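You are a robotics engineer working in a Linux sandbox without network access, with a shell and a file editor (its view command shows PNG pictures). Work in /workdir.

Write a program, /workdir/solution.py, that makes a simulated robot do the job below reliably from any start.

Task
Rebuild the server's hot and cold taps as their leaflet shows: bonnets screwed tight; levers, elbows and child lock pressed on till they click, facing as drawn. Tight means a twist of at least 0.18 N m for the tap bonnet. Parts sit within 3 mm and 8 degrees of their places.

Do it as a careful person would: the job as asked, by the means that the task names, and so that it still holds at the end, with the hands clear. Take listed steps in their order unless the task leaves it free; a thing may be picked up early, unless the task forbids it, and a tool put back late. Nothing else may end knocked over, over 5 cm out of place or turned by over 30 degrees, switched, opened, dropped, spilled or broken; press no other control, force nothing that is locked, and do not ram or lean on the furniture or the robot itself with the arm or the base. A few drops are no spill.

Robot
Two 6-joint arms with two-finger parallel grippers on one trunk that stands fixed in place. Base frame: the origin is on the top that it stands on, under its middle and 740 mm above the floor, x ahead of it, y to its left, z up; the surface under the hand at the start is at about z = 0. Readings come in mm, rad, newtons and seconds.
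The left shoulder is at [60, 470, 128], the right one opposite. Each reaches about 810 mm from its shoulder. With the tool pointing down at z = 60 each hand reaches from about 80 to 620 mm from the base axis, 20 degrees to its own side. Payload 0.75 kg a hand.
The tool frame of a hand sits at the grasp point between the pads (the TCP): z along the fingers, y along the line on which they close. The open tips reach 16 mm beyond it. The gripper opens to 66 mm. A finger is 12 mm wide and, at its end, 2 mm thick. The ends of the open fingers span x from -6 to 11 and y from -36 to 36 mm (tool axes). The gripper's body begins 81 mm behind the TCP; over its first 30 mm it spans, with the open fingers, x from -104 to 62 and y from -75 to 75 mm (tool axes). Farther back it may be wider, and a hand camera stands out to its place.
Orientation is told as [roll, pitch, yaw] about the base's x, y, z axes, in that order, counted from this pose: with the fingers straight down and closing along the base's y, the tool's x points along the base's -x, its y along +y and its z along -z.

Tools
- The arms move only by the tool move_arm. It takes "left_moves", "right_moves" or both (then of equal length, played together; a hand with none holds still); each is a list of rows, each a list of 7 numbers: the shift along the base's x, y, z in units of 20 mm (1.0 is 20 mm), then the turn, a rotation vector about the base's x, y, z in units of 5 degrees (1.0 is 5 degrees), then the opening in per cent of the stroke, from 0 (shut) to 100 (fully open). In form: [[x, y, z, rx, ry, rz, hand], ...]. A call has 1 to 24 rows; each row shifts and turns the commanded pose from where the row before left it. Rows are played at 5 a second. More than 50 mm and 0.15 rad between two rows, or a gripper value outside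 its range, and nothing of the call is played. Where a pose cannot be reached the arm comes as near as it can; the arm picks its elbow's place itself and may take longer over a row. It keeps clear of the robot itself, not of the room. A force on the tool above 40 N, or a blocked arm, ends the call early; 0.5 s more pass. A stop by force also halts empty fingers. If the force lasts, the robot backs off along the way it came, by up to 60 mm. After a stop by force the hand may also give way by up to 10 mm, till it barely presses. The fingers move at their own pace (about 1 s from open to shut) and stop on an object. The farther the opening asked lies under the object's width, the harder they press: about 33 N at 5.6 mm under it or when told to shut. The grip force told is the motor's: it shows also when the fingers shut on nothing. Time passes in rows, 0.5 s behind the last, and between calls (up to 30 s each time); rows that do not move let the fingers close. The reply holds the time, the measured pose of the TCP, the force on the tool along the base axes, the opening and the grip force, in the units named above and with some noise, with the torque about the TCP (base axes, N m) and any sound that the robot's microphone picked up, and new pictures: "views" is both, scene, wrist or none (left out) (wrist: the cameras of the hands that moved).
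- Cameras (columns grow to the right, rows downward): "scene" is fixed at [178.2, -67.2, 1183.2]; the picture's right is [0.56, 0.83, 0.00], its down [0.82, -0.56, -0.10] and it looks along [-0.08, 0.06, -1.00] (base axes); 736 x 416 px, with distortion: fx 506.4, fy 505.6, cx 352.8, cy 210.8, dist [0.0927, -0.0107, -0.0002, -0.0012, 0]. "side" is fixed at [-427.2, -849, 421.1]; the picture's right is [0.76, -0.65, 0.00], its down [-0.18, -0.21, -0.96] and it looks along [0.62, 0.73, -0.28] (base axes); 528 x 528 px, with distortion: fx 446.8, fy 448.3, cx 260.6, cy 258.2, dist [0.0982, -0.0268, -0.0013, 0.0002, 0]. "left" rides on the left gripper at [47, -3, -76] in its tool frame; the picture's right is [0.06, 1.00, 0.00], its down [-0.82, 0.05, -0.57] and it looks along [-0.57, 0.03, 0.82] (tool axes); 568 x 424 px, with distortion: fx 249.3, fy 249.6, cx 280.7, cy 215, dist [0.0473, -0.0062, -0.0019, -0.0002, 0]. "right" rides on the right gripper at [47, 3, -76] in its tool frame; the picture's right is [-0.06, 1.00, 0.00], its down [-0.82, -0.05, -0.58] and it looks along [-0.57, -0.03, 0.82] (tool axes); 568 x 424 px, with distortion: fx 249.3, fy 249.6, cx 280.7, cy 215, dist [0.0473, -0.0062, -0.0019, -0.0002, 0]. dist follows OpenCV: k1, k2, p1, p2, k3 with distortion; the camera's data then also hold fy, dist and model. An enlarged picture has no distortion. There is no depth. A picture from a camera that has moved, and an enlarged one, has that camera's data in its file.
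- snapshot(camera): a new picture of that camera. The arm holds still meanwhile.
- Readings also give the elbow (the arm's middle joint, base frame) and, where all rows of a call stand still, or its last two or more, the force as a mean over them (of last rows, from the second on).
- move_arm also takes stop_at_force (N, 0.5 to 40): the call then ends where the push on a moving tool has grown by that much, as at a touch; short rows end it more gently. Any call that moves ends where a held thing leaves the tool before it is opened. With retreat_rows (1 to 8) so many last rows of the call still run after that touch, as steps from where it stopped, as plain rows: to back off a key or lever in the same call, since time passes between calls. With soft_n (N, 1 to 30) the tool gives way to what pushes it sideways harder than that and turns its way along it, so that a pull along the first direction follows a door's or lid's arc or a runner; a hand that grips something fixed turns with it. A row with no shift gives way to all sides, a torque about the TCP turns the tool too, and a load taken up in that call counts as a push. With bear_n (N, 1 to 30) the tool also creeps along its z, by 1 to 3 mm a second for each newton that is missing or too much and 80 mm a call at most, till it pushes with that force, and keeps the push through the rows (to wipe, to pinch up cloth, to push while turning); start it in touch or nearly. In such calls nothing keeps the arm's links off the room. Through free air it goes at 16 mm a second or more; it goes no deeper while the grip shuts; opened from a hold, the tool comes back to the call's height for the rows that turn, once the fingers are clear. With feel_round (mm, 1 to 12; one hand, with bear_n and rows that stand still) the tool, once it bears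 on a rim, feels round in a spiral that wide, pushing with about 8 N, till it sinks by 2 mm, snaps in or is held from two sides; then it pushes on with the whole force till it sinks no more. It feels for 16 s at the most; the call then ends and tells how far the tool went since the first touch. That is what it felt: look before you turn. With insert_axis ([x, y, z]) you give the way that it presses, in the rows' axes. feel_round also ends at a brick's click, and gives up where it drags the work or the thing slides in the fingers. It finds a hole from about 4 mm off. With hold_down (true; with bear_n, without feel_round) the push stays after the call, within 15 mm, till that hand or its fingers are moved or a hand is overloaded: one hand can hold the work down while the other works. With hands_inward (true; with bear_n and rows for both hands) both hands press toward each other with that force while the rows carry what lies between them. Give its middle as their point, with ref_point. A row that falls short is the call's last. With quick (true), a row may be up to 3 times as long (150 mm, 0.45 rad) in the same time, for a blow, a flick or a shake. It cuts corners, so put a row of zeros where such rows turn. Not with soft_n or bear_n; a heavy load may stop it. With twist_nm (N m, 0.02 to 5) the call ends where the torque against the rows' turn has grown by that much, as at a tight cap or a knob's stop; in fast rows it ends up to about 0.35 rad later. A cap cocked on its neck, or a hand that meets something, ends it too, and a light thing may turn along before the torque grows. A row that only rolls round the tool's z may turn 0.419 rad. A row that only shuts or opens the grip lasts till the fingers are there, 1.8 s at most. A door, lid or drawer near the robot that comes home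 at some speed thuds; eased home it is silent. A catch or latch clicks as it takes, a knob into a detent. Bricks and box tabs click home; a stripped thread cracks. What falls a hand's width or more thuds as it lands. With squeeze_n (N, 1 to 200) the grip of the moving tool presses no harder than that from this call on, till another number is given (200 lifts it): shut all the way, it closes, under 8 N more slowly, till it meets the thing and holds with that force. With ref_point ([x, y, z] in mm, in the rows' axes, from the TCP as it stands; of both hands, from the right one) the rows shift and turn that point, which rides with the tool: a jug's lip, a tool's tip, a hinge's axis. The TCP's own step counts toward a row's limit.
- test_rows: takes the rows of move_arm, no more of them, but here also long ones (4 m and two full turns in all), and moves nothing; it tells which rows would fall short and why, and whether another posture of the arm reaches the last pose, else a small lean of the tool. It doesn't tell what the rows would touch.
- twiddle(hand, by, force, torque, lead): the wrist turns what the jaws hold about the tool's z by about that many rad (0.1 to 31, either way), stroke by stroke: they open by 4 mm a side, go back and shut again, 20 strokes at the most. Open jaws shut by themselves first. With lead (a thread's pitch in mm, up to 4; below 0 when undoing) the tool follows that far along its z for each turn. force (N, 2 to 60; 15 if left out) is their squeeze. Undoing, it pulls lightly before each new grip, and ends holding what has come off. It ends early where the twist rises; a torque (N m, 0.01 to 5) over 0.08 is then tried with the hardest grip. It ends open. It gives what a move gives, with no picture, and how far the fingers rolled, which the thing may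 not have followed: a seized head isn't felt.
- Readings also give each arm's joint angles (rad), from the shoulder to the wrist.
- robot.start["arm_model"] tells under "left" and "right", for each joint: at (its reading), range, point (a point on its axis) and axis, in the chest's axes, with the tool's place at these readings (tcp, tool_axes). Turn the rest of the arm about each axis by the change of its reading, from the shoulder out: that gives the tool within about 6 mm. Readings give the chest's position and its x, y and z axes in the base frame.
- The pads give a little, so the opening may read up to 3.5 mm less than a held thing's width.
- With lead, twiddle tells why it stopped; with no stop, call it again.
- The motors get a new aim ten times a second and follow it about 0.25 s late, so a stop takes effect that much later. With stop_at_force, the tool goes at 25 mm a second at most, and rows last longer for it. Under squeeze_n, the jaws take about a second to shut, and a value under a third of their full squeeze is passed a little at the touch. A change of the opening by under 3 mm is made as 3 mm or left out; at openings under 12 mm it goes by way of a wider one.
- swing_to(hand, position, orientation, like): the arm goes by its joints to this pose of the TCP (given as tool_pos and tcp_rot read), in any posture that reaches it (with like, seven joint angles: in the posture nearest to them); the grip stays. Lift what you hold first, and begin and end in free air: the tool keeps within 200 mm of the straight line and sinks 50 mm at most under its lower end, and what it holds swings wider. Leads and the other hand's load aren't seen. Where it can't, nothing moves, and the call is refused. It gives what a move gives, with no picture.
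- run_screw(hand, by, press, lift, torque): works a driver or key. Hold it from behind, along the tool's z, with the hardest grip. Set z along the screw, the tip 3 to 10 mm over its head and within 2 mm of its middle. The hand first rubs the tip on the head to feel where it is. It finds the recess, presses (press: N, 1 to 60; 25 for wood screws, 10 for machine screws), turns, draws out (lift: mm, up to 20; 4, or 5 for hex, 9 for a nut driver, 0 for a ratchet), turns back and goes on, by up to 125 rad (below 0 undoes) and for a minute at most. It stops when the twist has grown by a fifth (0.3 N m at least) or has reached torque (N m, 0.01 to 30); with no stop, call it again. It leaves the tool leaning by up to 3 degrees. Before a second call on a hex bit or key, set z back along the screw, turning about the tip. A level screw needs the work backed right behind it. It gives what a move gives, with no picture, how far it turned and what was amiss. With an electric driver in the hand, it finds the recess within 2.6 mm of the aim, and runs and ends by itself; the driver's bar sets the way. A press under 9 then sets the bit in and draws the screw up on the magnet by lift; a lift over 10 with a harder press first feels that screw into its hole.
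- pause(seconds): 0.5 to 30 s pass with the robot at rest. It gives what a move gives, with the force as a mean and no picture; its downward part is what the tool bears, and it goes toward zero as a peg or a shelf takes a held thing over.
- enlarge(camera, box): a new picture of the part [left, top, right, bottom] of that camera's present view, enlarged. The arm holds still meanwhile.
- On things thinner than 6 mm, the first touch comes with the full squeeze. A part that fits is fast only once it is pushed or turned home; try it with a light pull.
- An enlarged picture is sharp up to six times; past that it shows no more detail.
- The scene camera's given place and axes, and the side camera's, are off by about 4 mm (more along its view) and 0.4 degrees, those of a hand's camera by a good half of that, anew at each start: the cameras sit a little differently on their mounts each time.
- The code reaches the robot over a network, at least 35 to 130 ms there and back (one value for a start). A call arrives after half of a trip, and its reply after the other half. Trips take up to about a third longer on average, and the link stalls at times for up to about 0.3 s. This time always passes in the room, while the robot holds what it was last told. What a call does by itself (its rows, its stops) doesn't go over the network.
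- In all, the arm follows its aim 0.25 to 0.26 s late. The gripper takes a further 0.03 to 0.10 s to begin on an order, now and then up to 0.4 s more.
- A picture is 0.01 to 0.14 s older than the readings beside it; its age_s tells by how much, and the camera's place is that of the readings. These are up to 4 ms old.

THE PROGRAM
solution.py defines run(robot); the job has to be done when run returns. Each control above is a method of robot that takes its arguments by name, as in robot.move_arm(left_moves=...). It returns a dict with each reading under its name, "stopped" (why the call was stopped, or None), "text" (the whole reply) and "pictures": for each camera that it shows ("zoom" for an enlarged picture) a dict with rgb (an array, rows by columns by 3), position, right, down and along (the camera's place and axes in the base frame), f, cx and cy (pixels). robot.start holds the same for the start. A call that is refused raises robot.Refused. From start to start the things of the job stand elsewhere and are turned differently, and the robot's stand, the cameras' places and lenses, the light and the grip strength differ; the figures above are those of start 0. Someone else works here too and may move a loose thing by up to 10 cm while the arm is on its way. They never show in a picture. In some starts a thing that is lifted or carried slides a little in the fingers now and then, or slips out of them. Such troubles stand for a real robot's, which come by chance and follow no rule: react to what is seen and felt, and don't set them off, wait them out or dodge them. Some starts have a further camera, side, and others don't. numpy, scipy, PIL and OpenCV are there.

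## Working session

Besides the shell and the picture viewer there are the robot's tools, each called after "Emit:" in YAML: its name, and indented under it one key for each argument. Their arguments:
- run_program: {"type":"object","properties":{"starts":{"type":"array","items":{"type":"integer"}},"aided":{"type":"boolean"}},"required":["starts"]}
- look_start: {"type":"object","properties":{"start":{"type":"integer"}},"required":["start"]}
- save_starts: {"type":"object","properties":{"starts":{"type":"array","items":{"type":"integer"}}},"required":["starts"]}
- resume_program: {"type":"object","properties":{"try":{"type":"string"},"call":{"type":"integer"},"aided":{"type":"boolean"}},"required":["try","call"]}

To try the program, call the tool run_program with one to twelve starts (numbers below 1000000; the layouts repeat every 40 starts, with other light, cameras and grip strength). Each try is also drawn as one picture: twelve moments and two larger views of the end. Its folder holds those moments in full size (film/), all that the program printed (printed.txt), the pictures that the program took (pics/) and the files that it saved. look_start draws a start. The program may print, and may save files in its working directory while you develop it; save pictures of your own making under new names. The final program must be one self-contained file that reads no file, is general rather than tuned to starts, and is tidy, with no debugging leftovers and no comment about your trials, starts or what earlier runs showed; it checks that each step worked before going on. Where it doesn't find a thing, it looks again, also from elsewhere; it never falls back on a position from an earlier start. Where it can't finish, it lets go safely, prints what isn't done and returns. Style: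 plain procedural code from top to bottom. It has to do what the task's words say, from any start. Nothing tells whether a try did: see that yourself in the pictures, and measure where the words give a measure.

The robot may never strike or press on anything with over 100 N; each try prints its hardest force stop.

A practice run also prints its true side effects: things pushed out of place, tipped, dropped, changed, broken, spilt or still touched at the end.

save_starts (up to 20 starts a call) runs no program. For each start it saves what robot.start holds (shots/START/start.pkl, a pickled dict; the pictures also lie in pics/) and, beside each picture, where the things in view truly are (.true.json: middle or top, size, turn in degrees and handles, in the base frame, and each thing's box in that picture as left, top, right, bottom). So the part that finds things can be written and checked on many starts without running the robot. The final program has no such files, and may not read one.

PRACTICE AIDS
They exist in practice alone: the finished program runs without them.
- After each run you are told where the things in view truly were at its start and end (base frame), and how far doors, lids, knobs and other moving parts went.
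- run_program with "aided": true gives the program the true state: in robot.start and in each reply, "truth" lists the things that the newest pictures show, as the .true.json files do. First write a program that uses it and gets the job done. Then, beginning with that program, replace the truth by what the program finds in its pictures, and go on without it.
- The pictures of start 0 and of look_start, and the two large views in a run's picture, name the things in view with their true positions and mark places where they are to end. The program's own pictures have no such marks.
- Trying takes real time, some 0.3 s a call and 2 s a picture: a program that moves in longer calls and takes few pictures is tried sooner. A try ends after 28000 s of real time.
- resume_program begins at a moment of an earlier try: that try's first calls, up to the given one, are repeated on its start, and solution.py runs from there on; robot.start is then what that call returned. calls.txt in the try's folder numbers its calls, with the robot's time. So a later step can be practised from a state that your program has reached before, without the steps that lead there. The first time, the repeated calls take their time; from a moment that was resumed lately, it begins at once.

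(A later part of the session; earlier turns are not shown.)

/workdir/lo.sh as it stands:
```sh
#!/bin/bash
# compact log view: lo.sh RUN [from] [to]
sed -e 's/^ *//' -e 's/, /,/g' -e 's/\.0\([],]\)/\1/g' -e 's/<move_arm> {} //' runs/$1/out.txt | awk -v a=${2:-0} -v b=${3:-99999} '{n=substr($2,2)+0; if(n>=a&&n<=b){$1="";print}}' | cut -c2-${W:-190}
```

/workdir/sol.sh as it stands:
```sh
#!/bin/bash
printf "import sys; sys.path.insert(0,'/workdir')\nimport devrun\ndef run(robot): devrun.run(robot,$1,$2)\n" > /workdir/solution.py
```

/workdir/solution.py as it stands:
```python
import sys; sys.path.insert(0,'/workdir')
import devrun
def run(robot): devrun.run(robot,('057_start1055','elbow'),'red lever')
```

```bash
cd /workdir && ls runs | tail -5 && W=170 ./lo.sh 059_start1055 | head -70
```

```text
057_start1063
057_start1064
057_start1066
058_start1066
059_start1055
#617 STEP elbow cpu 1
#620 closer elbow[122,-119,10] q0.91 up-0.0 -> ['elbow[146,223,10] q0.86 up-0.0','elbow[122,-118,10] q1.09 up-0.0n'] pic1
#620 == elbow[122,-118,10] q1.09 up-0.0n side None right cost 17.5 2.6 sort [1,-90,0] q [1.4,0.3,1.9,0,1,-1.1]
#623 look True q0.85 col0.85 d [0.2,0.2,-0.3] pic2
#625 look True q0.84 col0.77 d [0,-0.1,-0.6] pic3
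#629 grip w34.7 f6.6 miss [1.1,0.4]
#632 held q0.87 w31.2 d [-0.5,0.3,1.3] [-1,-1,0] pic4
#635 held q0.82 w31.2 d [0.1,0,0] [0,0,0] pic5
#640 put down [104,-68,11] TRUE [116,-63] z[-3,19] yaw-30 tilt90
#643 closer elbow[120,-60,10] q1.00 up0.0 -> ['elbow[146,223,10] q0.86 up-0.0','elbow[121,-61,10] q1.04 up-0.0n'] pic6
#643 == elbow[121,-61,10] q1.04 up-0.0n side None right cost 11.6 5.1 sort [1,-45,0] q [1.3,1,0.9,0.3,2,0.2]
#646 look True q0.90 col0.97 d [0.1,0.6,-1.5] pic7
#648 look True q0.89 col0.90 d [0.1,-0.4,-0.7] pic8
#652 grip w34.7 f4.5 miss [1.3,0.4]
#655 held q0.91 w31.2 d [0.3,0.3,0.5] [-2,0,0] pic9
#658 held q0.91 w31.2 d [-0,-0,0.1] [0,0,0] pic10
#666 put down [-8,195,0] TRUE [-8,198] z[0,28] yaw-60 tilt0
#672 closer elbow[0,200,15] q1.00 -> ['elbow[146,223,10] q0.86 up-0.0','elbow[-4,196,15] q0.82n'] pic11
#672 == elbow[-4,196,15] q0.82n side 1 left cost 1.1 0.2 sort [0,0,0] q [-1.8,0,2.3,-0,0.8,0.8]
#675 look True q0.80 col1.00 d [0.1,-0.4,0.5] pic12
#677 look True q0.73 col1.00 d [-0.1,0.4,0.2] pic13
#680 grip w15.2 f5.4 miss [0.4,0.2]
#683 held q0.77 w14.8 d [0.2,0.2,-0.2] [-1,0,0] pic14
#686 held q0.78 w14.8 d [-0,-0.1,0.2] [0,0,0] pic15
#689 held q0.73 w10.9 d [0.1,0,-0.1] [0,0,0] pic16
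#695 lowered True us q0.76 [0.8,-0.6,-0.2] from [0.1,-0.1,-0.1] to [-0.1,-0.1,1.8] dF [1,-4,4] w16.4 lean 1
#701 INSPECT elbow 1 True q0.85 col1.00 [-0.2,0.1,1] tilt0 turn0 us q0.73 [0.4,0.1,0.5] pic17 TRUE [314,38] z[65,93] yaw-89 tilt0
#706 down on elbow left h32.0 roll0 True us q0.71 [-0.3,0.2,0.5]
#708 heard: snap
#708 play True tipz 90.8 [-5.5,10.4,2.6]
#709 PRESSED elbow True clicked True
#712 INSPECT elbow 1 True q0.79 col0.99 [-0.3,0,-0.9] tilt0 turn0 us q0.71 [0.3,0.3,1.1] pic18 TRUE [314,38] z[64,92] yaw-89 tilt0
#715 closer elbow[146,223,10] q0.86 up-0.0 -> ['elbow[146,223,9] q1.08 up-0.0n'] pic19
#715 == elbow[146,223,9] q1.08 up-0.0n side None left cost 16.1 7.5 sort [1,-60,0] q [-0.9,-0.2,2.7,-1,0.5,-1.5]
#719 look True q0.87 col1.00 d [0.9,0.5,-0.3] pic20
#720 left hand out of reach,approached as far as the arm can: row 7 (row 7: the arm would meet the robot's body; short by 5.0 mm and 0.0 rad)
#722 MOVE FAILED
#725 closer elbow[147,223,9] q1.08 up-0.0 -> ['elbow[146,223,9] q1.10 up-0.0n'] pic21
#725 == elbow[146,223,9] q1.10 up-0.0n side None left cost 17.3 2.4 sort [2,0,0] q [-1.2,-0,2.4,-0.1,0.8,-1.1]
#728 look True q0.86 col0.97 d [-0.1,-0.2,-0.8] pic22
#730 look True q0.86 col0.81 d [0.1,0.4,-0.4] pic23
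#737 grip w22.6 f6.0 miss [1.6,0.1]
#740 held q0.83 w22.6 d [0.1,-0,-0.1] [-1,0,0] pic24
#743 held q0.86 w22.6 d [-0,0.2,0.2] [1,0,1] pic25
#748 put down [104,-68,11] TRUE [114,-59] z[-3,19] yaw-30 tilt90
#755 closer elbow[120,-60,10] q1.00 up0.0 -> ['elbow[120,-57,10] q1.04 up-0.0n'] pic26
#755 == elbow[120,-57,10] q1.04 up-0.0n side None right cost 11.3 4.0 sort [1,-52,0] q [1.3,0.9,1.1,0.2,1.8,0.2]
#758 look True q0.88 col0.98 d [0.4,1,-1.1] pic27
#760 look True q0.88 col0.92 d [-0.2,-0.8,-0.7] pic28
#763 grip w35.1 f5.6 miss [0.1,1.1]
#766 held q0.91 w31.6 d [-0.5,0.3,0.8] [-1,-1,0] pic29
#770 held q0.86 w31.6 d [0.1,-0,-0] [0,0,0] pic30
#776 put down [395,-328,0] TRUE [397,-316] z[0,28] yaw-29 tilt0
#779 closer elbow[400,-320,15] q1.00 -> ['elbow[400,-320,15] q0.96n'] pic31
#779 == elbow[400,-320,15] q0.96n side -1 right cost 0.4 0.1 sort [0,0,0] q [0.4,0.2,2,-0,0.9,-0.7]
#782 look True q0.89 col0.98 d [-0.5,-0.2,0.5] pic32
#784 look True q0.82 col0.91 d [0.1,-0.1,-0.1] pic33
#788 grip w13.7 f6.6 miss [0.5,0]
#791 held q0.72 w13.7 d [0.2,0.1,-0.4] [0,0,0] pic34
#794 held q0.82 w14.0 d [0.1,-0,0] [0,0,0] pic35
#797 held q0.85 w16.8 d [-0.3,-0,0.3] [0,0,0] pic36
#802 lowered True us q0.68 [-0.4,-0.2,0.2] from [-0.2,0.3,-0.1] to [0.2,0.3,0.8] dF [-2,-6,3] w16.8 lean 0
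#808 INSPECT elbow -1 True q0.88 col0.96 [-0.7,-0,1.4] tilt0 turn0 us q0.69 [-0.1,-0.1,-0.1] pic37 TRUE [314,-58] z[65,93] yaw-89 tilt0
#813 down on elbow right h32.0 roll0 True us q0.81 [0,0.1,-0.1]
#815 heard: snap
#815 play True tipz 90.6 [-3.9,-8.5,2]
#816 PRESSED elbow True clicked True
#819 INSPECT elbow -1 True q0.86 col0.94 [-0.2,-0.2,0.3] tilt0 turn0 us q0.69 [-0.3,-0.2,0.2] pic38 TRUE [314,-58] z[64,92] yaw-89 tilt0
#819 STEP red lever cpu 175
#819 ASSEMBLED None
```

```bash
cd /workdir && cat src/k_fastening.py
```

```text
# --------------------------------------------------------------------------------- fastening

STIFFNESS = np.array([43, 265, 227, 10, 37, 10.4])
THREAD_PITCH = 2.0
ROLL_RANGE = 140.0


def inspect(job, arm, part, side, height):
    """Fits a part on a tap anew, if need be from a second side. Tells whether it was seen."""
    point, finds = seat_of(job, part.kind, side, max(KINDS[part.kind].seat + 10, 78))[:3, 3], []
    for anew in (False, True):
        if all(found.quality < 0.6 for found in finds) and go_look(job, arm, point, 65, anew):
            view = hand_view(job, arm, round_about(point, 45 if KINDS[part.kind].round else 60))
            finds.append(find_on_tap(job, view, part, side, height))
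    found = max(finds, key=lambda found: found.quality, default=None)
    if found is None or found.quality < (0.6 if KINDS[part.kind].grey else 0.45):
        return False
    part.pose, part.quality = found.pose, found.quality
    return True


def find_on_tap(job, view, part, side, height):
    """The best fit of a part on a tap: upright near some height, or else perched at any slant."""
    spec, shape = KINDS[part.kind], SHAPES[part.kind]
    turn = 0 if spec.round else turn_of(job, part)
    others = imagined(job, [other for other in job.things if other is not part])
    expected = seat_of(job, part.kind, side, height, turn)
    shift = unit_shift(others, view, apply(expected, middle_of(shape)), placed(shape, expected))
    view.pose = inv(shift) @ view.pose
    screens = placed(UNIT, job.unit) + fitted_pieces(others)
    poses = [seat_of(job, part.kind, side, height + up, turn + more) for up in (0, -1, 1)
             for more in ((0,) if spec.round else range(-40, 41, 8))]
    spread = (0.4, 0.4, 2, 1.5, 1.5, 1) if spec.round else (1, 1, 2, 3, 3, 5)
    if part.kind == "spring":
        return locate(view, shape, poses, 1.5, 0.6, (1, 1, 1, 4, 4, 1), screens, keep=3)
    found = locate(view, shape, poses, 0, 0.6, spread, screens, keep=3)
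    if not spec.round and found.quality < 0.75:
        poses = [seat_of(job, part.kind, side, height, turn + more) for more in range(48, 313, 8)]
        other = locate(view, shape, poses, 0, 0.6, spread, screens, keep=3)
        found = other if other.quality > found.quality + 0.05 else found
    if colour_share(view, part.kind, found.pose, screens) > 0.6 and (
            colour_outside(view, part.kind, found.pose) < 0.1):
        found.quality = max(found.quality, 0.7)
    if found.quality < 0.7:
        top, tilts, reach = ((RIM_Z, (14, 27, 38), 5) if part.kind == "ring"
                             else (spec.mouth, (10, 25, 40, 60), 9))
        poses = [seat_of(job, part.kind, side, top - down, turn)
                 @ swing(middle_of(shape), tilt * axis)
                 for down in (0, 6) for tilt in tilts for axis in level_ways(30)]
        perched = locate(view, shape, poses, reach, 0.7, PERCHED, screens, keep=6)
        if perched.quality > max(found.quality + 0.04 + reach / 100, 0.55):
            found = perched
    if colour_share(view, part.kind, found.pose, screens) < 0.4:
        found.quality -= 0.28
    return found


def sits(job, part, side, rise):
    """Whether a part is on its tap's axis, at most by some height over its seat."""
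    off = inv(seat_of(job, part.kind, side)) @ part.pose
    return norm(off[:2, 3]) < 3 and off[2, 3] < rise and angle_between(off[:3, 2], [0, 0, 1]) < 9


def turn_of(job, part):
    return heading((inv(job.unit) @ part.pose)[:3, 0])


def rise_of(job, part):
    """How far a part on a tap stands over its seat."""
    return (inv(job.unit) @ part.pose)[2, 3] - KINDS[part.kind].seat


def over(arm, point, roll, in_tool=PINCH):
    """The tool on a point, as upright as the arm's reach allows."""
    for lean in range(0, 30, 2):
        if joints_for(arm, pointing(arm, point + [0, 0, 25], lean, 0, in_tool))[2] > 0.45:
            break
    return pointing(arm, point, lean, roll, in_tool)


def come_down_on(job, arm, part, height, roll, opening, in_tool=PINCH):
    """Brings the tool to some height on a fitted part's axis. Returns that point, or None."""
    point = seat_of(job, part.kind, part.side)[:3, 3] + [0, 0, height]
    top = max(heights_of(SHAPES[part.kind], part.pose)[1], 108 * (part.kind == "bonnet"))
    above = np.array([0, 0, top + 14 - point[2]])
    take_turn(job, arm)
    if not travel(job, arm, joints_for(arm, over(arm, point + above, roll, in_tool)), opening):
        return None
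    point = apply(unit_shift(job, hand_view(job, arm, round_about(point, 60)), point), point)
    goal = over(arm, point, roll, in_tool)
    for rise in (min(above[2], 18) / 2, 0):
        glide(job, arm, lifted(goal, rise), 5)
    if settle(job, arm, goal):
        return point
    withdraw(job, arm)
    return None


def twist(job, arm, point, first, last, sink=0.0):
    """Rolls the tool about the upright through a point. Returns by how much the wrist then lags."""
    count = int(abs(last - first) / 7.5) + 1
    poses = [over(arm, point - [0, 0, sink * share], first + (last - first) * share)
             for share in np.arange(1, count + 1) / count]
    path = joints_for(arm, np.array(poses))
    follow(job, arm, path, free=False)
    return path[-1, 5] - arm.q[5]


def screw_down(job, part):
    """Runs a bonnet down with a light grip, then tightens it in small steps with a hard one."""
    arm = nearest_arm(job, part.pose[:3, 3])
    for _ in range(10):
        rise = rise_of(job, part)
        free_turn = min((rise - 0.6) / THREAD_PITCH * 360, 2 * ROLL_RANGE)
        point = come_down_on(job, arm, part, rise + 10.5, ROLL_RANGE, 46)
        if point is None:
            continue
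        tight = False
        if free_turn > 40:
            shut(job, arm, 12)
            sink = free_turn / 360 * THREAD_PITCH
            twist(job, arm, point, ROLL_RANGE, ROLL_RANGE - free_turn, sink)
        else:
            shut(job, arm, 200)
            roll, lags = ROLL_RANGE, [0.0]
            while not tight and roll > -ROLL_RANGE:
                step = 5 if lags[-1] < 0.015 else 1.5
                lags.append(twist(job, arm, point, roll, roll - step))
                roll, tight = roll - step, lags[-1] > 0.04 or min(lags[-5:]) > 0.025
                point = point - [0, 0, step / 360 * THREAD_PITCH]
        let_go(job, arm, 46)
        if not inspect(job, arm, part, part.side, KINDS["bonnet"].seat + rise - 1):
            return False
        if tight:
            return rise_of(job, part) < 1.5
    return False


def push_ring_down(job, arm, part):
    """Pushes a ring that sticks on the tap's neck down to its seat, a finger on either side."""
    roll = (heading(part.pose[:3, 2]) - heading(part.pose[:3, 3] - arm.shoulder)) % 180 - 90
    height = heights_of(SHAPES["ring"], part.pose)[1] + 2 - KINDS["ring"].seat
    point = come_down_on(job, arm, part, height, roll, 31, TIP)
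    if point is not None:
        start = over(arm, point, roll, TIP)
        stir_down(job, arm, start, lifted(start, 7 - height), 1.0)
        withdraw(job, arm, 40)


def level_ring(job, arm, part, pull):
    """Takes a ring that hangs askew on the rim lightly by its sides, and eases it over the rim,
    pulling it some way toward its high side."""
    low = unit(part.pose[:3, 2] * [1, 1, 0])
    axis, tilt = np.cross([0, 0, 1], low), angle_between(part.pose[:3, 2], [0, 0, 1])
    roll = (heading(low) - heading(part.pose[:3, 3] - arm.shoulder) + 90) % 180 - 90
    middle, seat = place_of(part), seat_of(job, "ring", part.side)[:3, 3]
    point = come_down_on(job, arm, part, middle[2] - seat[2], roll, 44, PINCH - [0, 0, 1.5])
    if point is None:
        return
    upright, off_axis = over(arm, point, roll, PINCH - [0, 0, 1.5]), (middle - seat) @ low

    def holding(aside, height, slope):
        return (frame(aside * low + [0, 0, height - middle[2]])
                @ swing(point, (slope - tilt / 2) * axis) @ upright)

    glide(job, arm, holding(off_axis, middle[2], tilt), 2)
    settle(job, arm, holding(off_axis, middle[2], tilt))
    set_grip(job, arm, 35.4, squeeze_n=200)
    stages = [arm.pose, holding(0.3 - pull, RIM_Z + 0.8, 9), holding(-pull, RIM_Z - 2.5, 0),
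              holding(0, 73, 0)]
    path = np.vstack([straight(a, b, 1.0, 2.0) for a, b in zip(stages, stages[1:])])
    follow(job, arm, joints_for(arm, path), free=False)
    let_go(job, arm, 44, 45)


def seat_ring(job, part):
    """Works a ring down its tap's neck. Tells whether it lies on its seat."""
    arm = nearest_arm(job, part.pose[:3, 3])
    for attempt in range(8):
        if sits(job, part, part.side, 2):
            return True
        if angle_between(part.pose[:3, 2], [0, 0, 1]) > (19 if attempt % 2 == 0 else 12):
            level_ring(job, arm, part, (0.6, 1.6, 2.6, 1.1)[attempt % 4])
        else:
            push_ring_down(job, arm, part)
        if not inspect(job, arm, part, part.side, KINDS["ring"].seat):
            return False
    return sits(job, part, part.side, 3)


def align(job, part):
    """Turns a lever or an elbow on its post till it faces as drawn."""
    spec, arm = KINDS[part.kind], nearest_arm(job, part.pose[:3, 3])
    way = spec.holds[0]
    for _ in range(4):
        turn = turn_of(job, part)
        if abs(turn) < 2.5:
            return True
        last = heading(job.unit[:3, 0]) - heading(part.pose[:3, 3] - arm.shoulder)
        last = min(last + np.arange(-360, 361, 180), key=lambda roll: abs(roll + 0.6 * turn))
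        first, last = last + turn, np.clip(last, -160, 160)
        height = rise_of(job, part) + way.frames[0][2, 3]
        point = come_down_on(job, arm, part, height, first, way.width + 12)
        if point is not None:
            shut(job, arm, min(spec.squeeze, 10))
            twist(job, arm, point, first, last)
            let_go(job, arm, way.width + 12)
            part.pose = part.pose @ frame(degrees=(0, 0, last - first))
        if not inspect(job, arm, part, part.side, spec.seat + 1):
            return False
    return abs(turn_of(job, part)) < 6


def press(job, part):
    """Pushes on a part, harder each time, till it clicks. Tells whether it bore the fingers."""
    arm, (height, opening) = nearest_arm(job, part.pose[:3, 3]), KINDS[part.kind].top
    point = come_down_on(job, arm, part, height + 4, 0, opening, TIP)
    if point is None:
        return False
    clicks = job.clicks
    touching = glide(job, arm, over(arm, point - [0, 0, 6], 0, TIP), 1.5, free=False)
    orders = joints_for(arm, arm.order)
    nudged = tool_pose(arm, arm.q + 1e-4 * np.eye(6)) @ np.r_[TIP, 1]
    per_newton = (apply(arm.pose, TIP)[2] - nudged[:, 2]) / 0.1 / STIFFNESS
    for force in (20, 30, 38, 46):
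        if touching and job.clicks == clicks:
            shares = np.array([0.4, 0.7, 0.9, 1, 1, 1, 1, 1, 1, 0.5, 0])[:, None]
            touching = play(job, arm, tool_pose(arm, orders + shares * force * per_newton))
    part.clicked, borne = job.clicks > clicks, apply(arm.pose, TIP)[2] > point[2] - 11
    withdraw(job, arm, 25)
    return borne


def press_home(job, part):
    """Turns a part as drawn and presses it till it clicks, or has borne every push on its seat."""
    spec, arm, pushes = KINDS[part.kind], nearest_arm(job, part.pose[:3, 3]), 0
    for _ in range(3):
        if not part.clicked and (spec.round or align(job, part)):
            pushes += press(job, part)
        seen = inspect(job, arm, part, part.side, spec.seat + 1 - part.clicked)
        if not (seen or part.clicked):
            return False
        if part.clicked or (pushes == 3 and sits(job, part, part.side, 1.3)):
            return spec.round or abs(turn_of(job, part)) < 8
    return False


def fasten(job, part):
    """Does what a part on its tap still needs. Tells whether it is home."""
    if part.kind == "bonnet":
        return screw_down(job, part)
    if part.kind == "ring":
        return seat_ring(job, part)
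    return KINDS[part.kind].top is None or press_home(job, part)
```

```bash
cd /workdir && cat src/l_job.py; W=170 ./lo.sh 057_start1066 300 420; W=170 ./lo.sh 058_start1066
```

```text
# ----------------------------------------------------------------------------------- the job

def note_on_tap(job, arm, part, side):
    """Looks whether a part lies on a tap, and notes how: in its place or perched."""
    spec = KINDS[part.kind]
    rise = 6 if part.kind == "bonnet" else 1 if spec.top else 0
    if not inspect(job, arm, part, side, spec.seat + rise):
        job.dropped.add(part.kind)
        return False
    forget(job, [other for other in loose(job, part.kind)
                 if norm(place_of(other) - place_of(part)) < 20])
    job.things.append(part)
    if sits(job, part, side, rise + 4.5) or part.kind == "ring":
        part.side, part.doubt = side, 0.5
    else:
        part.side, part.spread, part.near, part.quality = None, PERCHED, True, 1.5
    return True


def check_tap(job, arm, part, side):
    """Notes a part that was left on a tap. If it is gone, spring and stem may have gone with it:
    they count as lost where the part under them is seen."""
    if note_on_tap(job, arm, part, side) or part.kind not in ("spring", "ring", "bonnet"):
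        return
    inner = [other for name in ("spring", "stem", "cup") for other in job.things
             if other.kind == name and other.side == side]
    for other in inner:
        if inspect(job, arm, other, side, KINDS[other.kind].seat):
            return
        forget(job, [other])
        job.dropped.add(other.kind)
    job.things += inner


def look_for_strays(job, arm, name):
    """A part that got away may have come to lie on a tap."""
    for side in wanted(job, name):
        note_on_tap(job, arm, thing(name, seat_of(job, name, side)), side)


def bring_part(job, name):
    """Makes the next move with the loose parts of one kind, or first has a close look at them.
    Tells whether there is such a move."""
    plan = choose_plan(job, name)
    unsure = [plan.part, plan.target.hooked] if plan else likeliest(job, name)
    unsure = [part for part in unsure if part and not part.near]
    if unsure:
        look_closer(job, unsure[0], plan and plan.arm)
    elif plan is None:
        return False
    elif move_part(job, plan):
        if plan.target.side:
            check_tap(job, plan.arm, plan.part, plan.target.side)
    elif plan.held is not None and norm((plan.arm.pose - job.unit)[:2, 3]) < 150:
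        look_for_strays(job, plan.arm, plan.part.kind)
    return True


def kinds_to_do(job):
    return [name for name, spec in KINDS.items()
            if sum(part.kind == name and part.fast for part in job.things) < len(spec.sides)]


def assemble(job):
    """Fits and fastens the parts in the leaflet's order. Returns why it had to give up, if so."""
    steps, setbacks, searches = Counter(), Counter(), Counter()
    while kinds_to_do(job):
        name = kinds_to_do(job)[0]
        part = next((p for p in job.things if p.kind == name and p.side and not p.fast), None)
        steps[name] += 1
        if steps[name] > 50 or setbacks[name] > 3:
            return f"The {name} would not go home."
        if part:
            part.fast = fasten(job, part)
            if not part.fast:
                setbacks[name] += 1
                forget(job, [part])
                check_tap(job, nearest_arm(job, place_of(part)), part, part.side)
        elif loose(job, name):
            if not bring_part(job, name):
                return f"No grip reaches the {name}."
        elif searches[name] < 6:
            searches[name] += 1
            look_for_strays(job, job.arms[searches[name] % 2], name)
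            if missing(job, [name]):
                search(job, [name], searches[name] > 1)
        else:
            return f"The {name} was not found."
    return None


def prepare(job):
    """Measures cameras and arms, and finds the things. Tells whether the tap unit is among them."""
    for arm in job.arms:
        measure_mount(arm, make_view(job.robot.start["pictures"][arm.hand]))
        renew_order(job, arm)
        high, parked = drawn_in(arm.q[0]), drawn_in(0.3 * arm.side)
        follow(job, arm, np.vstack([joint_line(arm, arm.q, high), joint_line(arm, high, parked)]))
    if not (find_fixtures(job) and calibrate(job)):
        return False
    for arm in job.arms:
        park(job, arm)
    job.scene = align_scene(job)
    for everywhere in (False, True):
        if missing(job, KINDS):
            search(job, list(KINDS), everywhere)
    return True


def stand_back(job):
    """Lets go of whatever is still held, and parks the arms."""
    if job.in_hand:
        put_back(job, job.in_hand)
    for arm in job.arms:
        if arm.opening == 0 and arm.width > 1.5:
            let_go(job, arm, arm.width + ROOM_FOR_FINGERS)
        park(job, arm)


def run(robot):
    """Does the job, tells what isn't done, and takes the hands away."""
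    job = Record(robot=robot, arms=[make_arm(robot.start, hand) for hand in HANDS], unit=None,
                 things=[], scene=None, scene_shift=np.eye(4), dropped=set(), found_empty=[],
                 failed_grips=[], clicks=0, in_hand=None)
    take_readings(job, robot.start)
    try:
        hindrance = assemble(job) if prepare(job) else "The tap unit was not found."
    except (robot.Refused, ValueError) as trouble:
        hindrance = f"The work was broken off: {trouble}."
    if hindrance:
        print(hindrance, "Not done:", ", ".join(kinds_to_do(job)))
    else:
        print("Both taps are rebuilt.")
    try:
        stand_back(job)
    except robot.Refused as trouble:
        print(f"The arms could not be parked: {trouble}")
#303 grip w4.3 f11.9 miss [0.7,0.1]
#306 held q0.88 w4.5 d [-0.5,0.1,0.5] [0,0,0] pic57
#309 held q0.83 w4.5 d [0,-0,0] [0,0,0] pic58
#311 held q0.78 w4.5 d [-0,0,-0.1] [0,0,0] pic59
#313 held q0.77 w4.5 d [0,-0,0] [0,0,0] pic60
#323 ring at [0.2,-0.4,0.8] lean 5 w4.5 us q0.81 [0.1,0.3,0.1]
#329 INSPECT ring 1 True q0.79 col1.00 [-0,-0.2,10.5] tilt24 turn3 us q0.74 [-0.1,0,-0] pic61 TRUE [343,137] z[69,90] yaw-135 tilt25
#337 down on ring left h12.8 roll1 True us q0.79 [-0,-0.2,0.3]
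#340 light grip w36.3 f7.0
#347 INSPECT ring 1 True q0.78 col1.00 [-0,-0.2,10.5] tilt24 turn1 us q0.75 [-0.1,-0.2,-0.1] pic62 TRUE [343,137] z[69,90] yaw-134 tilt25
#352 down on ring left h12.8 roll3 True us q0.82 [-0.1,0.1,0.4]
#358 light grip w36.6 f5.2
#365 INSPECT ring 1 True q0.76 col1.00 [0.3,-0.4,10.3] tilt28 turn1 us q0.73 [0.1,-0.2,-0.3] pic63 TRUE [343,137] z[68,91] yaw-133 tilt28
#372 down on ring left h12.6 roll5 True us q0.83 [-0,0.1,0.3]
#374 light grip w36.4 f9.0
#381 INSPECT ring 1 True q0.80 col1.00 [-0.2,0.2,10.3] tilt19 turn2 us q0.77 [0.2,-0.1,0.1] pic64 TRUE [343,137] z[71,88] yaw-132 tilt20
#386 down on ring left h12.7 roll6 True us q0.82 [-0.2,0.1,0.2]
#392 light grip w36.4 f8.9
#399 INSPECT ring 1 True q0.78 col1.00 [0.1,0.2,10.7] tilt22 turn1 us q0.77 [0.1,-0.1,-0.1] pic65 TRUE [343,137] z[70,90] yaw-132 tilt23
#405 down on ring left h13.0 roll9 True us q0.84 [0.3,0,0.3]
#408 light grip w36.4 f7.1
#415 INSPECT ring 1 True q0.76 col1.00 [0.2,-0.2,10.3] tilt26 turn1 us q0.74 [0.1,-0.1,0.1] pic66 TRUE [343,137] z[69,90] yaw-133 tilt27
#353 INSPECT ring 1 False q1.00 col0.06 [0,0,0] tilt0 turn0 us q0.84 [-0.7,-0.3,-0.1] pic1 TRUE [343,137] z[69,90] yaw-134 tilt25
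#353 Traceback (most recent call last):
"/workdir/devrun.py",line 98,in run
os.path.exists('/workdir/hook.py'): exec(open('/workdir/hook.py').read(),dict(M=M,job=job,P=P,np=np))

"<string>",line 3,in <module>
"/workdir/runs/058_start1066/main_used.py",line 2178,in level_ring
= place_of(part),seat_of(job,"ring",part.side)[:3,3]

"/workdir/runs/058_start1066/main_used.py",line 1323,in seat_of
job.unit @ frame((spec.x,side * TAP_Y,height),(0,0,turn))

unsupported operand type(s) for *: 'NoneType' and 'float'

#353 END cpu 2
```

```bash
cd /workdir && ls hook.py 2>/dev/null; ./sol.sh "('057_start1066','ring',347)" "'bonnet'"; cat solution.py; W=170 ./lo.sh 057_start1066 415 520
```

```text
import sys; sys.path.insert(0,'/workdir')
import devrun
def run(robot): devrun.run(robot,('057_start1066','ring',347),'bonnet')
#415 INSPECT ring 1 True q0.76 col1.00 [0.2,-0.2,10.3] tilt26 turn1 us q0.74 [0.1,-0.1,0.1] pic66 TRUE [343,137] z[69,90] yaw-133 tilt27
#422 down on ring left h12.6 roll6 True us q0.84 [0.1,-0.4,0.9]
#425 light grip w36.6 f5.0
#432 INSPECT ring 1 True q0.77 col1.00 [0.3,-0.2,10.4] tilt27 turn5 us q0.73 [0.4,0.2,0.1] pic67 TRUE [343,137] z[69,90] yaw-132 tilt27
#437 down on ring left h12.7 roll7 True us q0.85 [-0.3,-0,0.2]
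#441 light grip w36.4 f6.9
#448 INSPECT ring 1 True q0.79 col1.00 [0.1,0.1,10.5] tilt22 turn1 us q0.76 [-0.1,-0.2,-0.1] pic68 TRUE [343,137] z[70,90] yaw-133 tilt23
#454 down on ring left h12.9 roll10 True us q0.84 [-0.1,-0,0.3]
#458 light grip w36.4 f5.0
#465 INSPECT ring 1 True q0.78 col1.00 [0.4,-0.5,10.4] tilt29 turn5 us q0.74 [0,-0,0] pic69 TRUE [343,136] z[68,91] yaw-136 tilt29
#465 FASTEN FAILED ring 1
#468 INSPECT ring 1 True q0.77 col1.00 [0.4,-0.4,10.3] tilt29 turn5 us q0.73 [0.2,-0.3,-0.1] pic70 TRUE [343,136] z[68,91] yaw-136 tilt29
#473 down on ring left h12.5 roll3 True us q0.82 [-0.1,0.2,0.1]
#477 light grip w36.4 f5.0
#484 INSPECT ring 1 True q0.82 col1.00 [-0.4,0.3,9.4] tilt15 turn0 us q0.78 [-0,-0.1,-0.1] pic71 TRUE [342,138] z[71,86] yaw-137 tilt16
#491 down on ring left h11.9 roll2 True us q0.79 [-0,0.2,0.1]
#497 light grip w36.3 f6.5
#504 INSPECT ring 1 True q0.79 col1.00 [-0.1,-0.1,-0.7] tilt0 turn0 us q0.83 [-0.1,0.1,-0.1] pic72 TRUE [342,138] z[66,71] yaw-137 tilt0
#509 closer ring[410,-235,20] q0.88 -> ['ring[408,-236,22] q0.97n'] pic73
#509 == ring[408,-236,22] q0.97n side -1 right cost 3.6 0.7 sort [0,0,0] q [0.6,0.4,1.7,-0,1,0.1]
#512 look True q0.72 col1.00 d [-0.1,-0.1,-0.1] pic74
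#514 look True q0.69 col1.00 d [0.1,-0.3,-0] pic75
#516 grip w4.5 f14.4 miss [0.8,0.1]
#519 held q0.84 w4.5 d [0.5,0.3,0.6] [0,0,0] pic76
```

Emit:
resume_program:
  try: "runs/057_start1066"
  call: 347
  aided: true

```text
start 1066: the program ran to its end; ended at 666 s after 107 calls; force stops 0; side effects: none; picture: runs/060_start1066/film.png
truly, at the start (base frame, mm): valve cup middle [136.0, 140.0, 10.0], turned -111.0 degrees; valve stem middle [283.0, 366.0, 26.0], turned -32.0 degrees; valve spring middle [290.0, 86.0, 6.0], turned 85.0 degrees; sealing ring middle [473.0, 362.0, 21.0], turned -111.0 degrees; valve cup middle [205.0, 20.0, 10.0], turned 81.0 degrees; valve stem middle [312.0, 224.0, 26.0], turned 15.0 degrees; valve spring middle [300.0, -71.0, 8.0], turned 98.0 degrees; sealing ring middle [402.0, -237.0, 21.0], turned -99.0 degrees; tap bonnet middle [349.0, 281.0, 12.0], turned -38.0 degrees; red tap lever middle [272.0, -165.0, 13.0], turned 10.0 degrees; inlet elbow middle [444.0, 111.0, 10.0], turned -15.0 degrees; tap bonnet middle [76.0, -122.0, 12.0], turned 175.0 degrees; blue tap lever middle [231.0, 172.0, 10.0], turned 175.0 degrees; inlet elbow middle [470.0, -6.0, 8.0], turned 32.0 degrees; child lock button middle [459.0, -75.0, 7.0], turned -32.0 degrees; tap parts block middle [456.0, 318.0, 10.0], turned -111.0 degrees
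truly, at the end (base frame, mm): valve cup middle [342.0, 138.0, 60.0], turned -71.0 degrees; valve stem middle [341.0, 42.0, 82.0], turned -87.0 degrees; valve spring middle [341.0, 43.0, 81.0], turned -62.0 degrees; sealing ring middle [342.0, 138.0, 69.0], turned -132.0 degrees; valve cup middle [342.0, 42.0, 60.0], turned 100.0 degrees; valve stem middle [341.0, 138.0, 82.0], turned 15.0 degrees; valve spring middle [343.0, 138.0, 81.0], turned 110.0 degrees; sealing ring middle [342.0, 42.0, 69.0], turned 1.0 degrees; tap bonnet middle [349.0, 281.0, 12.0], turned -38.0 degrees; red tap lever middle [272.0, -165.0, 13.0], turned 10.0 degrees; inlet elbow middle [444.0, 111.0, 10.0], turned -15.0 degrees; tap bonnet middle [76.0, -122.0, 12.0], turned 175.0 degrees; blue tap lever middle [231.0, 172.0, 10.0], turned 175.0 degrees; inlet elbow middle [470.0, -6.0, 8.0], turned 32.0 degrees; child lock button middle [459.0, -75.0, 7.0], turned -32.0 degrees; tap parts block middle [456.0, 318.0, 10.0], turned -111.0 degrees
None
```

```bash
cd /workdir && W=170 ./lo.sh 060_start1066
```

```text
#347 STEP ring cpu 0
#352 down on ring left h12.8 roll3 True us q0.83 [-0.2,-0.2,0.3]
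#356 light grip w36.6 f4.8
#363 INSPECT ring 1 True q0.76 col1.00 [0.1,-0.3,10.4] tilt26 turn1 us q0.73 [0.3,0.1,-0] pic1 TRUE [343,137] z[69,90] yaw-133 tilt27
#373 down on ring left h12.6 roll4 True us q0.83 [-0.1,-0.2,0.4]
#379 light grip w36.4 f6.8
#386 INSPECT ring 1 True q0.77 col1.00 [0.2,-0.1,10.5] tilt25 turn1 us q0.74 [0.1,-0.2,-0.1] pic2 TRUE [343,137] z[69,90] yaw-133 tilt26
#395 down on ring left h12.8 roll7 True us q0.85 [-0,0.3,0.2]
#402 light grip w36.6 f5.3
#409 INSPECT ring 1 True q0.78 col1.00 [-0.2,0.2,-0.8] tilt0 turn0 us q0.80 [-0.2,0.2,-0.1] pic3 TRUE [342,138] z[66,71] yaw-132 tilt0
#414 closer ring[410,-235,20] q0.88 -> ['ring[408,-236,22] q0.98n'] pic4
#414 == ring[408,-236,22] q0.98n side -1 right cost 3.7 0.7 sort [0,0,0] q [0.6,0.4,1.7,-0,1,0.1]
#417 look True q0.73 col1.00 d [-0.1,-0.3,0.4] pic5
#419 look True q0.66 col1.00 d [-0,-0,-0.2] pic6
#426 grip w4.3 f25.7 miss [2.4,0]
#429 held q0.85 w4.6 d [-0.4,0.1,0.5] [0,0,0] pic7
#433 held q0.69 w4.3 d [0.3,0.3,0.2] [0,0,0] pic8
#435 held q0.69 w4.3 d [-0,0,-0.1] [0,0,0] pic9
#437 held q0.71 w4.3 d [-0,-0,-0] [0,0,0] pic10
#445 ring at [-0.3,0.2,-0.5] lean 5 w4.3 us q0.79 [-0.1,0.7,-0.2]
#451 INSPECT ring -1 True q0.73 col1.00 [-0.1,-0.1,-0.7] tilt0 turn0 us q0.70 [-0.2,0.5,0.9] pic11 TRUE [342,42] z[66,71] yaw1 tilt0
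#451 STEP bonnet cpu 11
#451 ASSEMBLED None
#454 END cpu 11
```

```bash
cd /workdir && cp main.py good_060.py && ./sol.sh None None && cat solution.py && df -h /workdir | tail -1
```

```text
import sys; sys.path.insert(0,'/workdir')
import devrun
def run(robot): devrun.run(robot,None,None)
/dev/vda        252G   40G   43G  49% /
```

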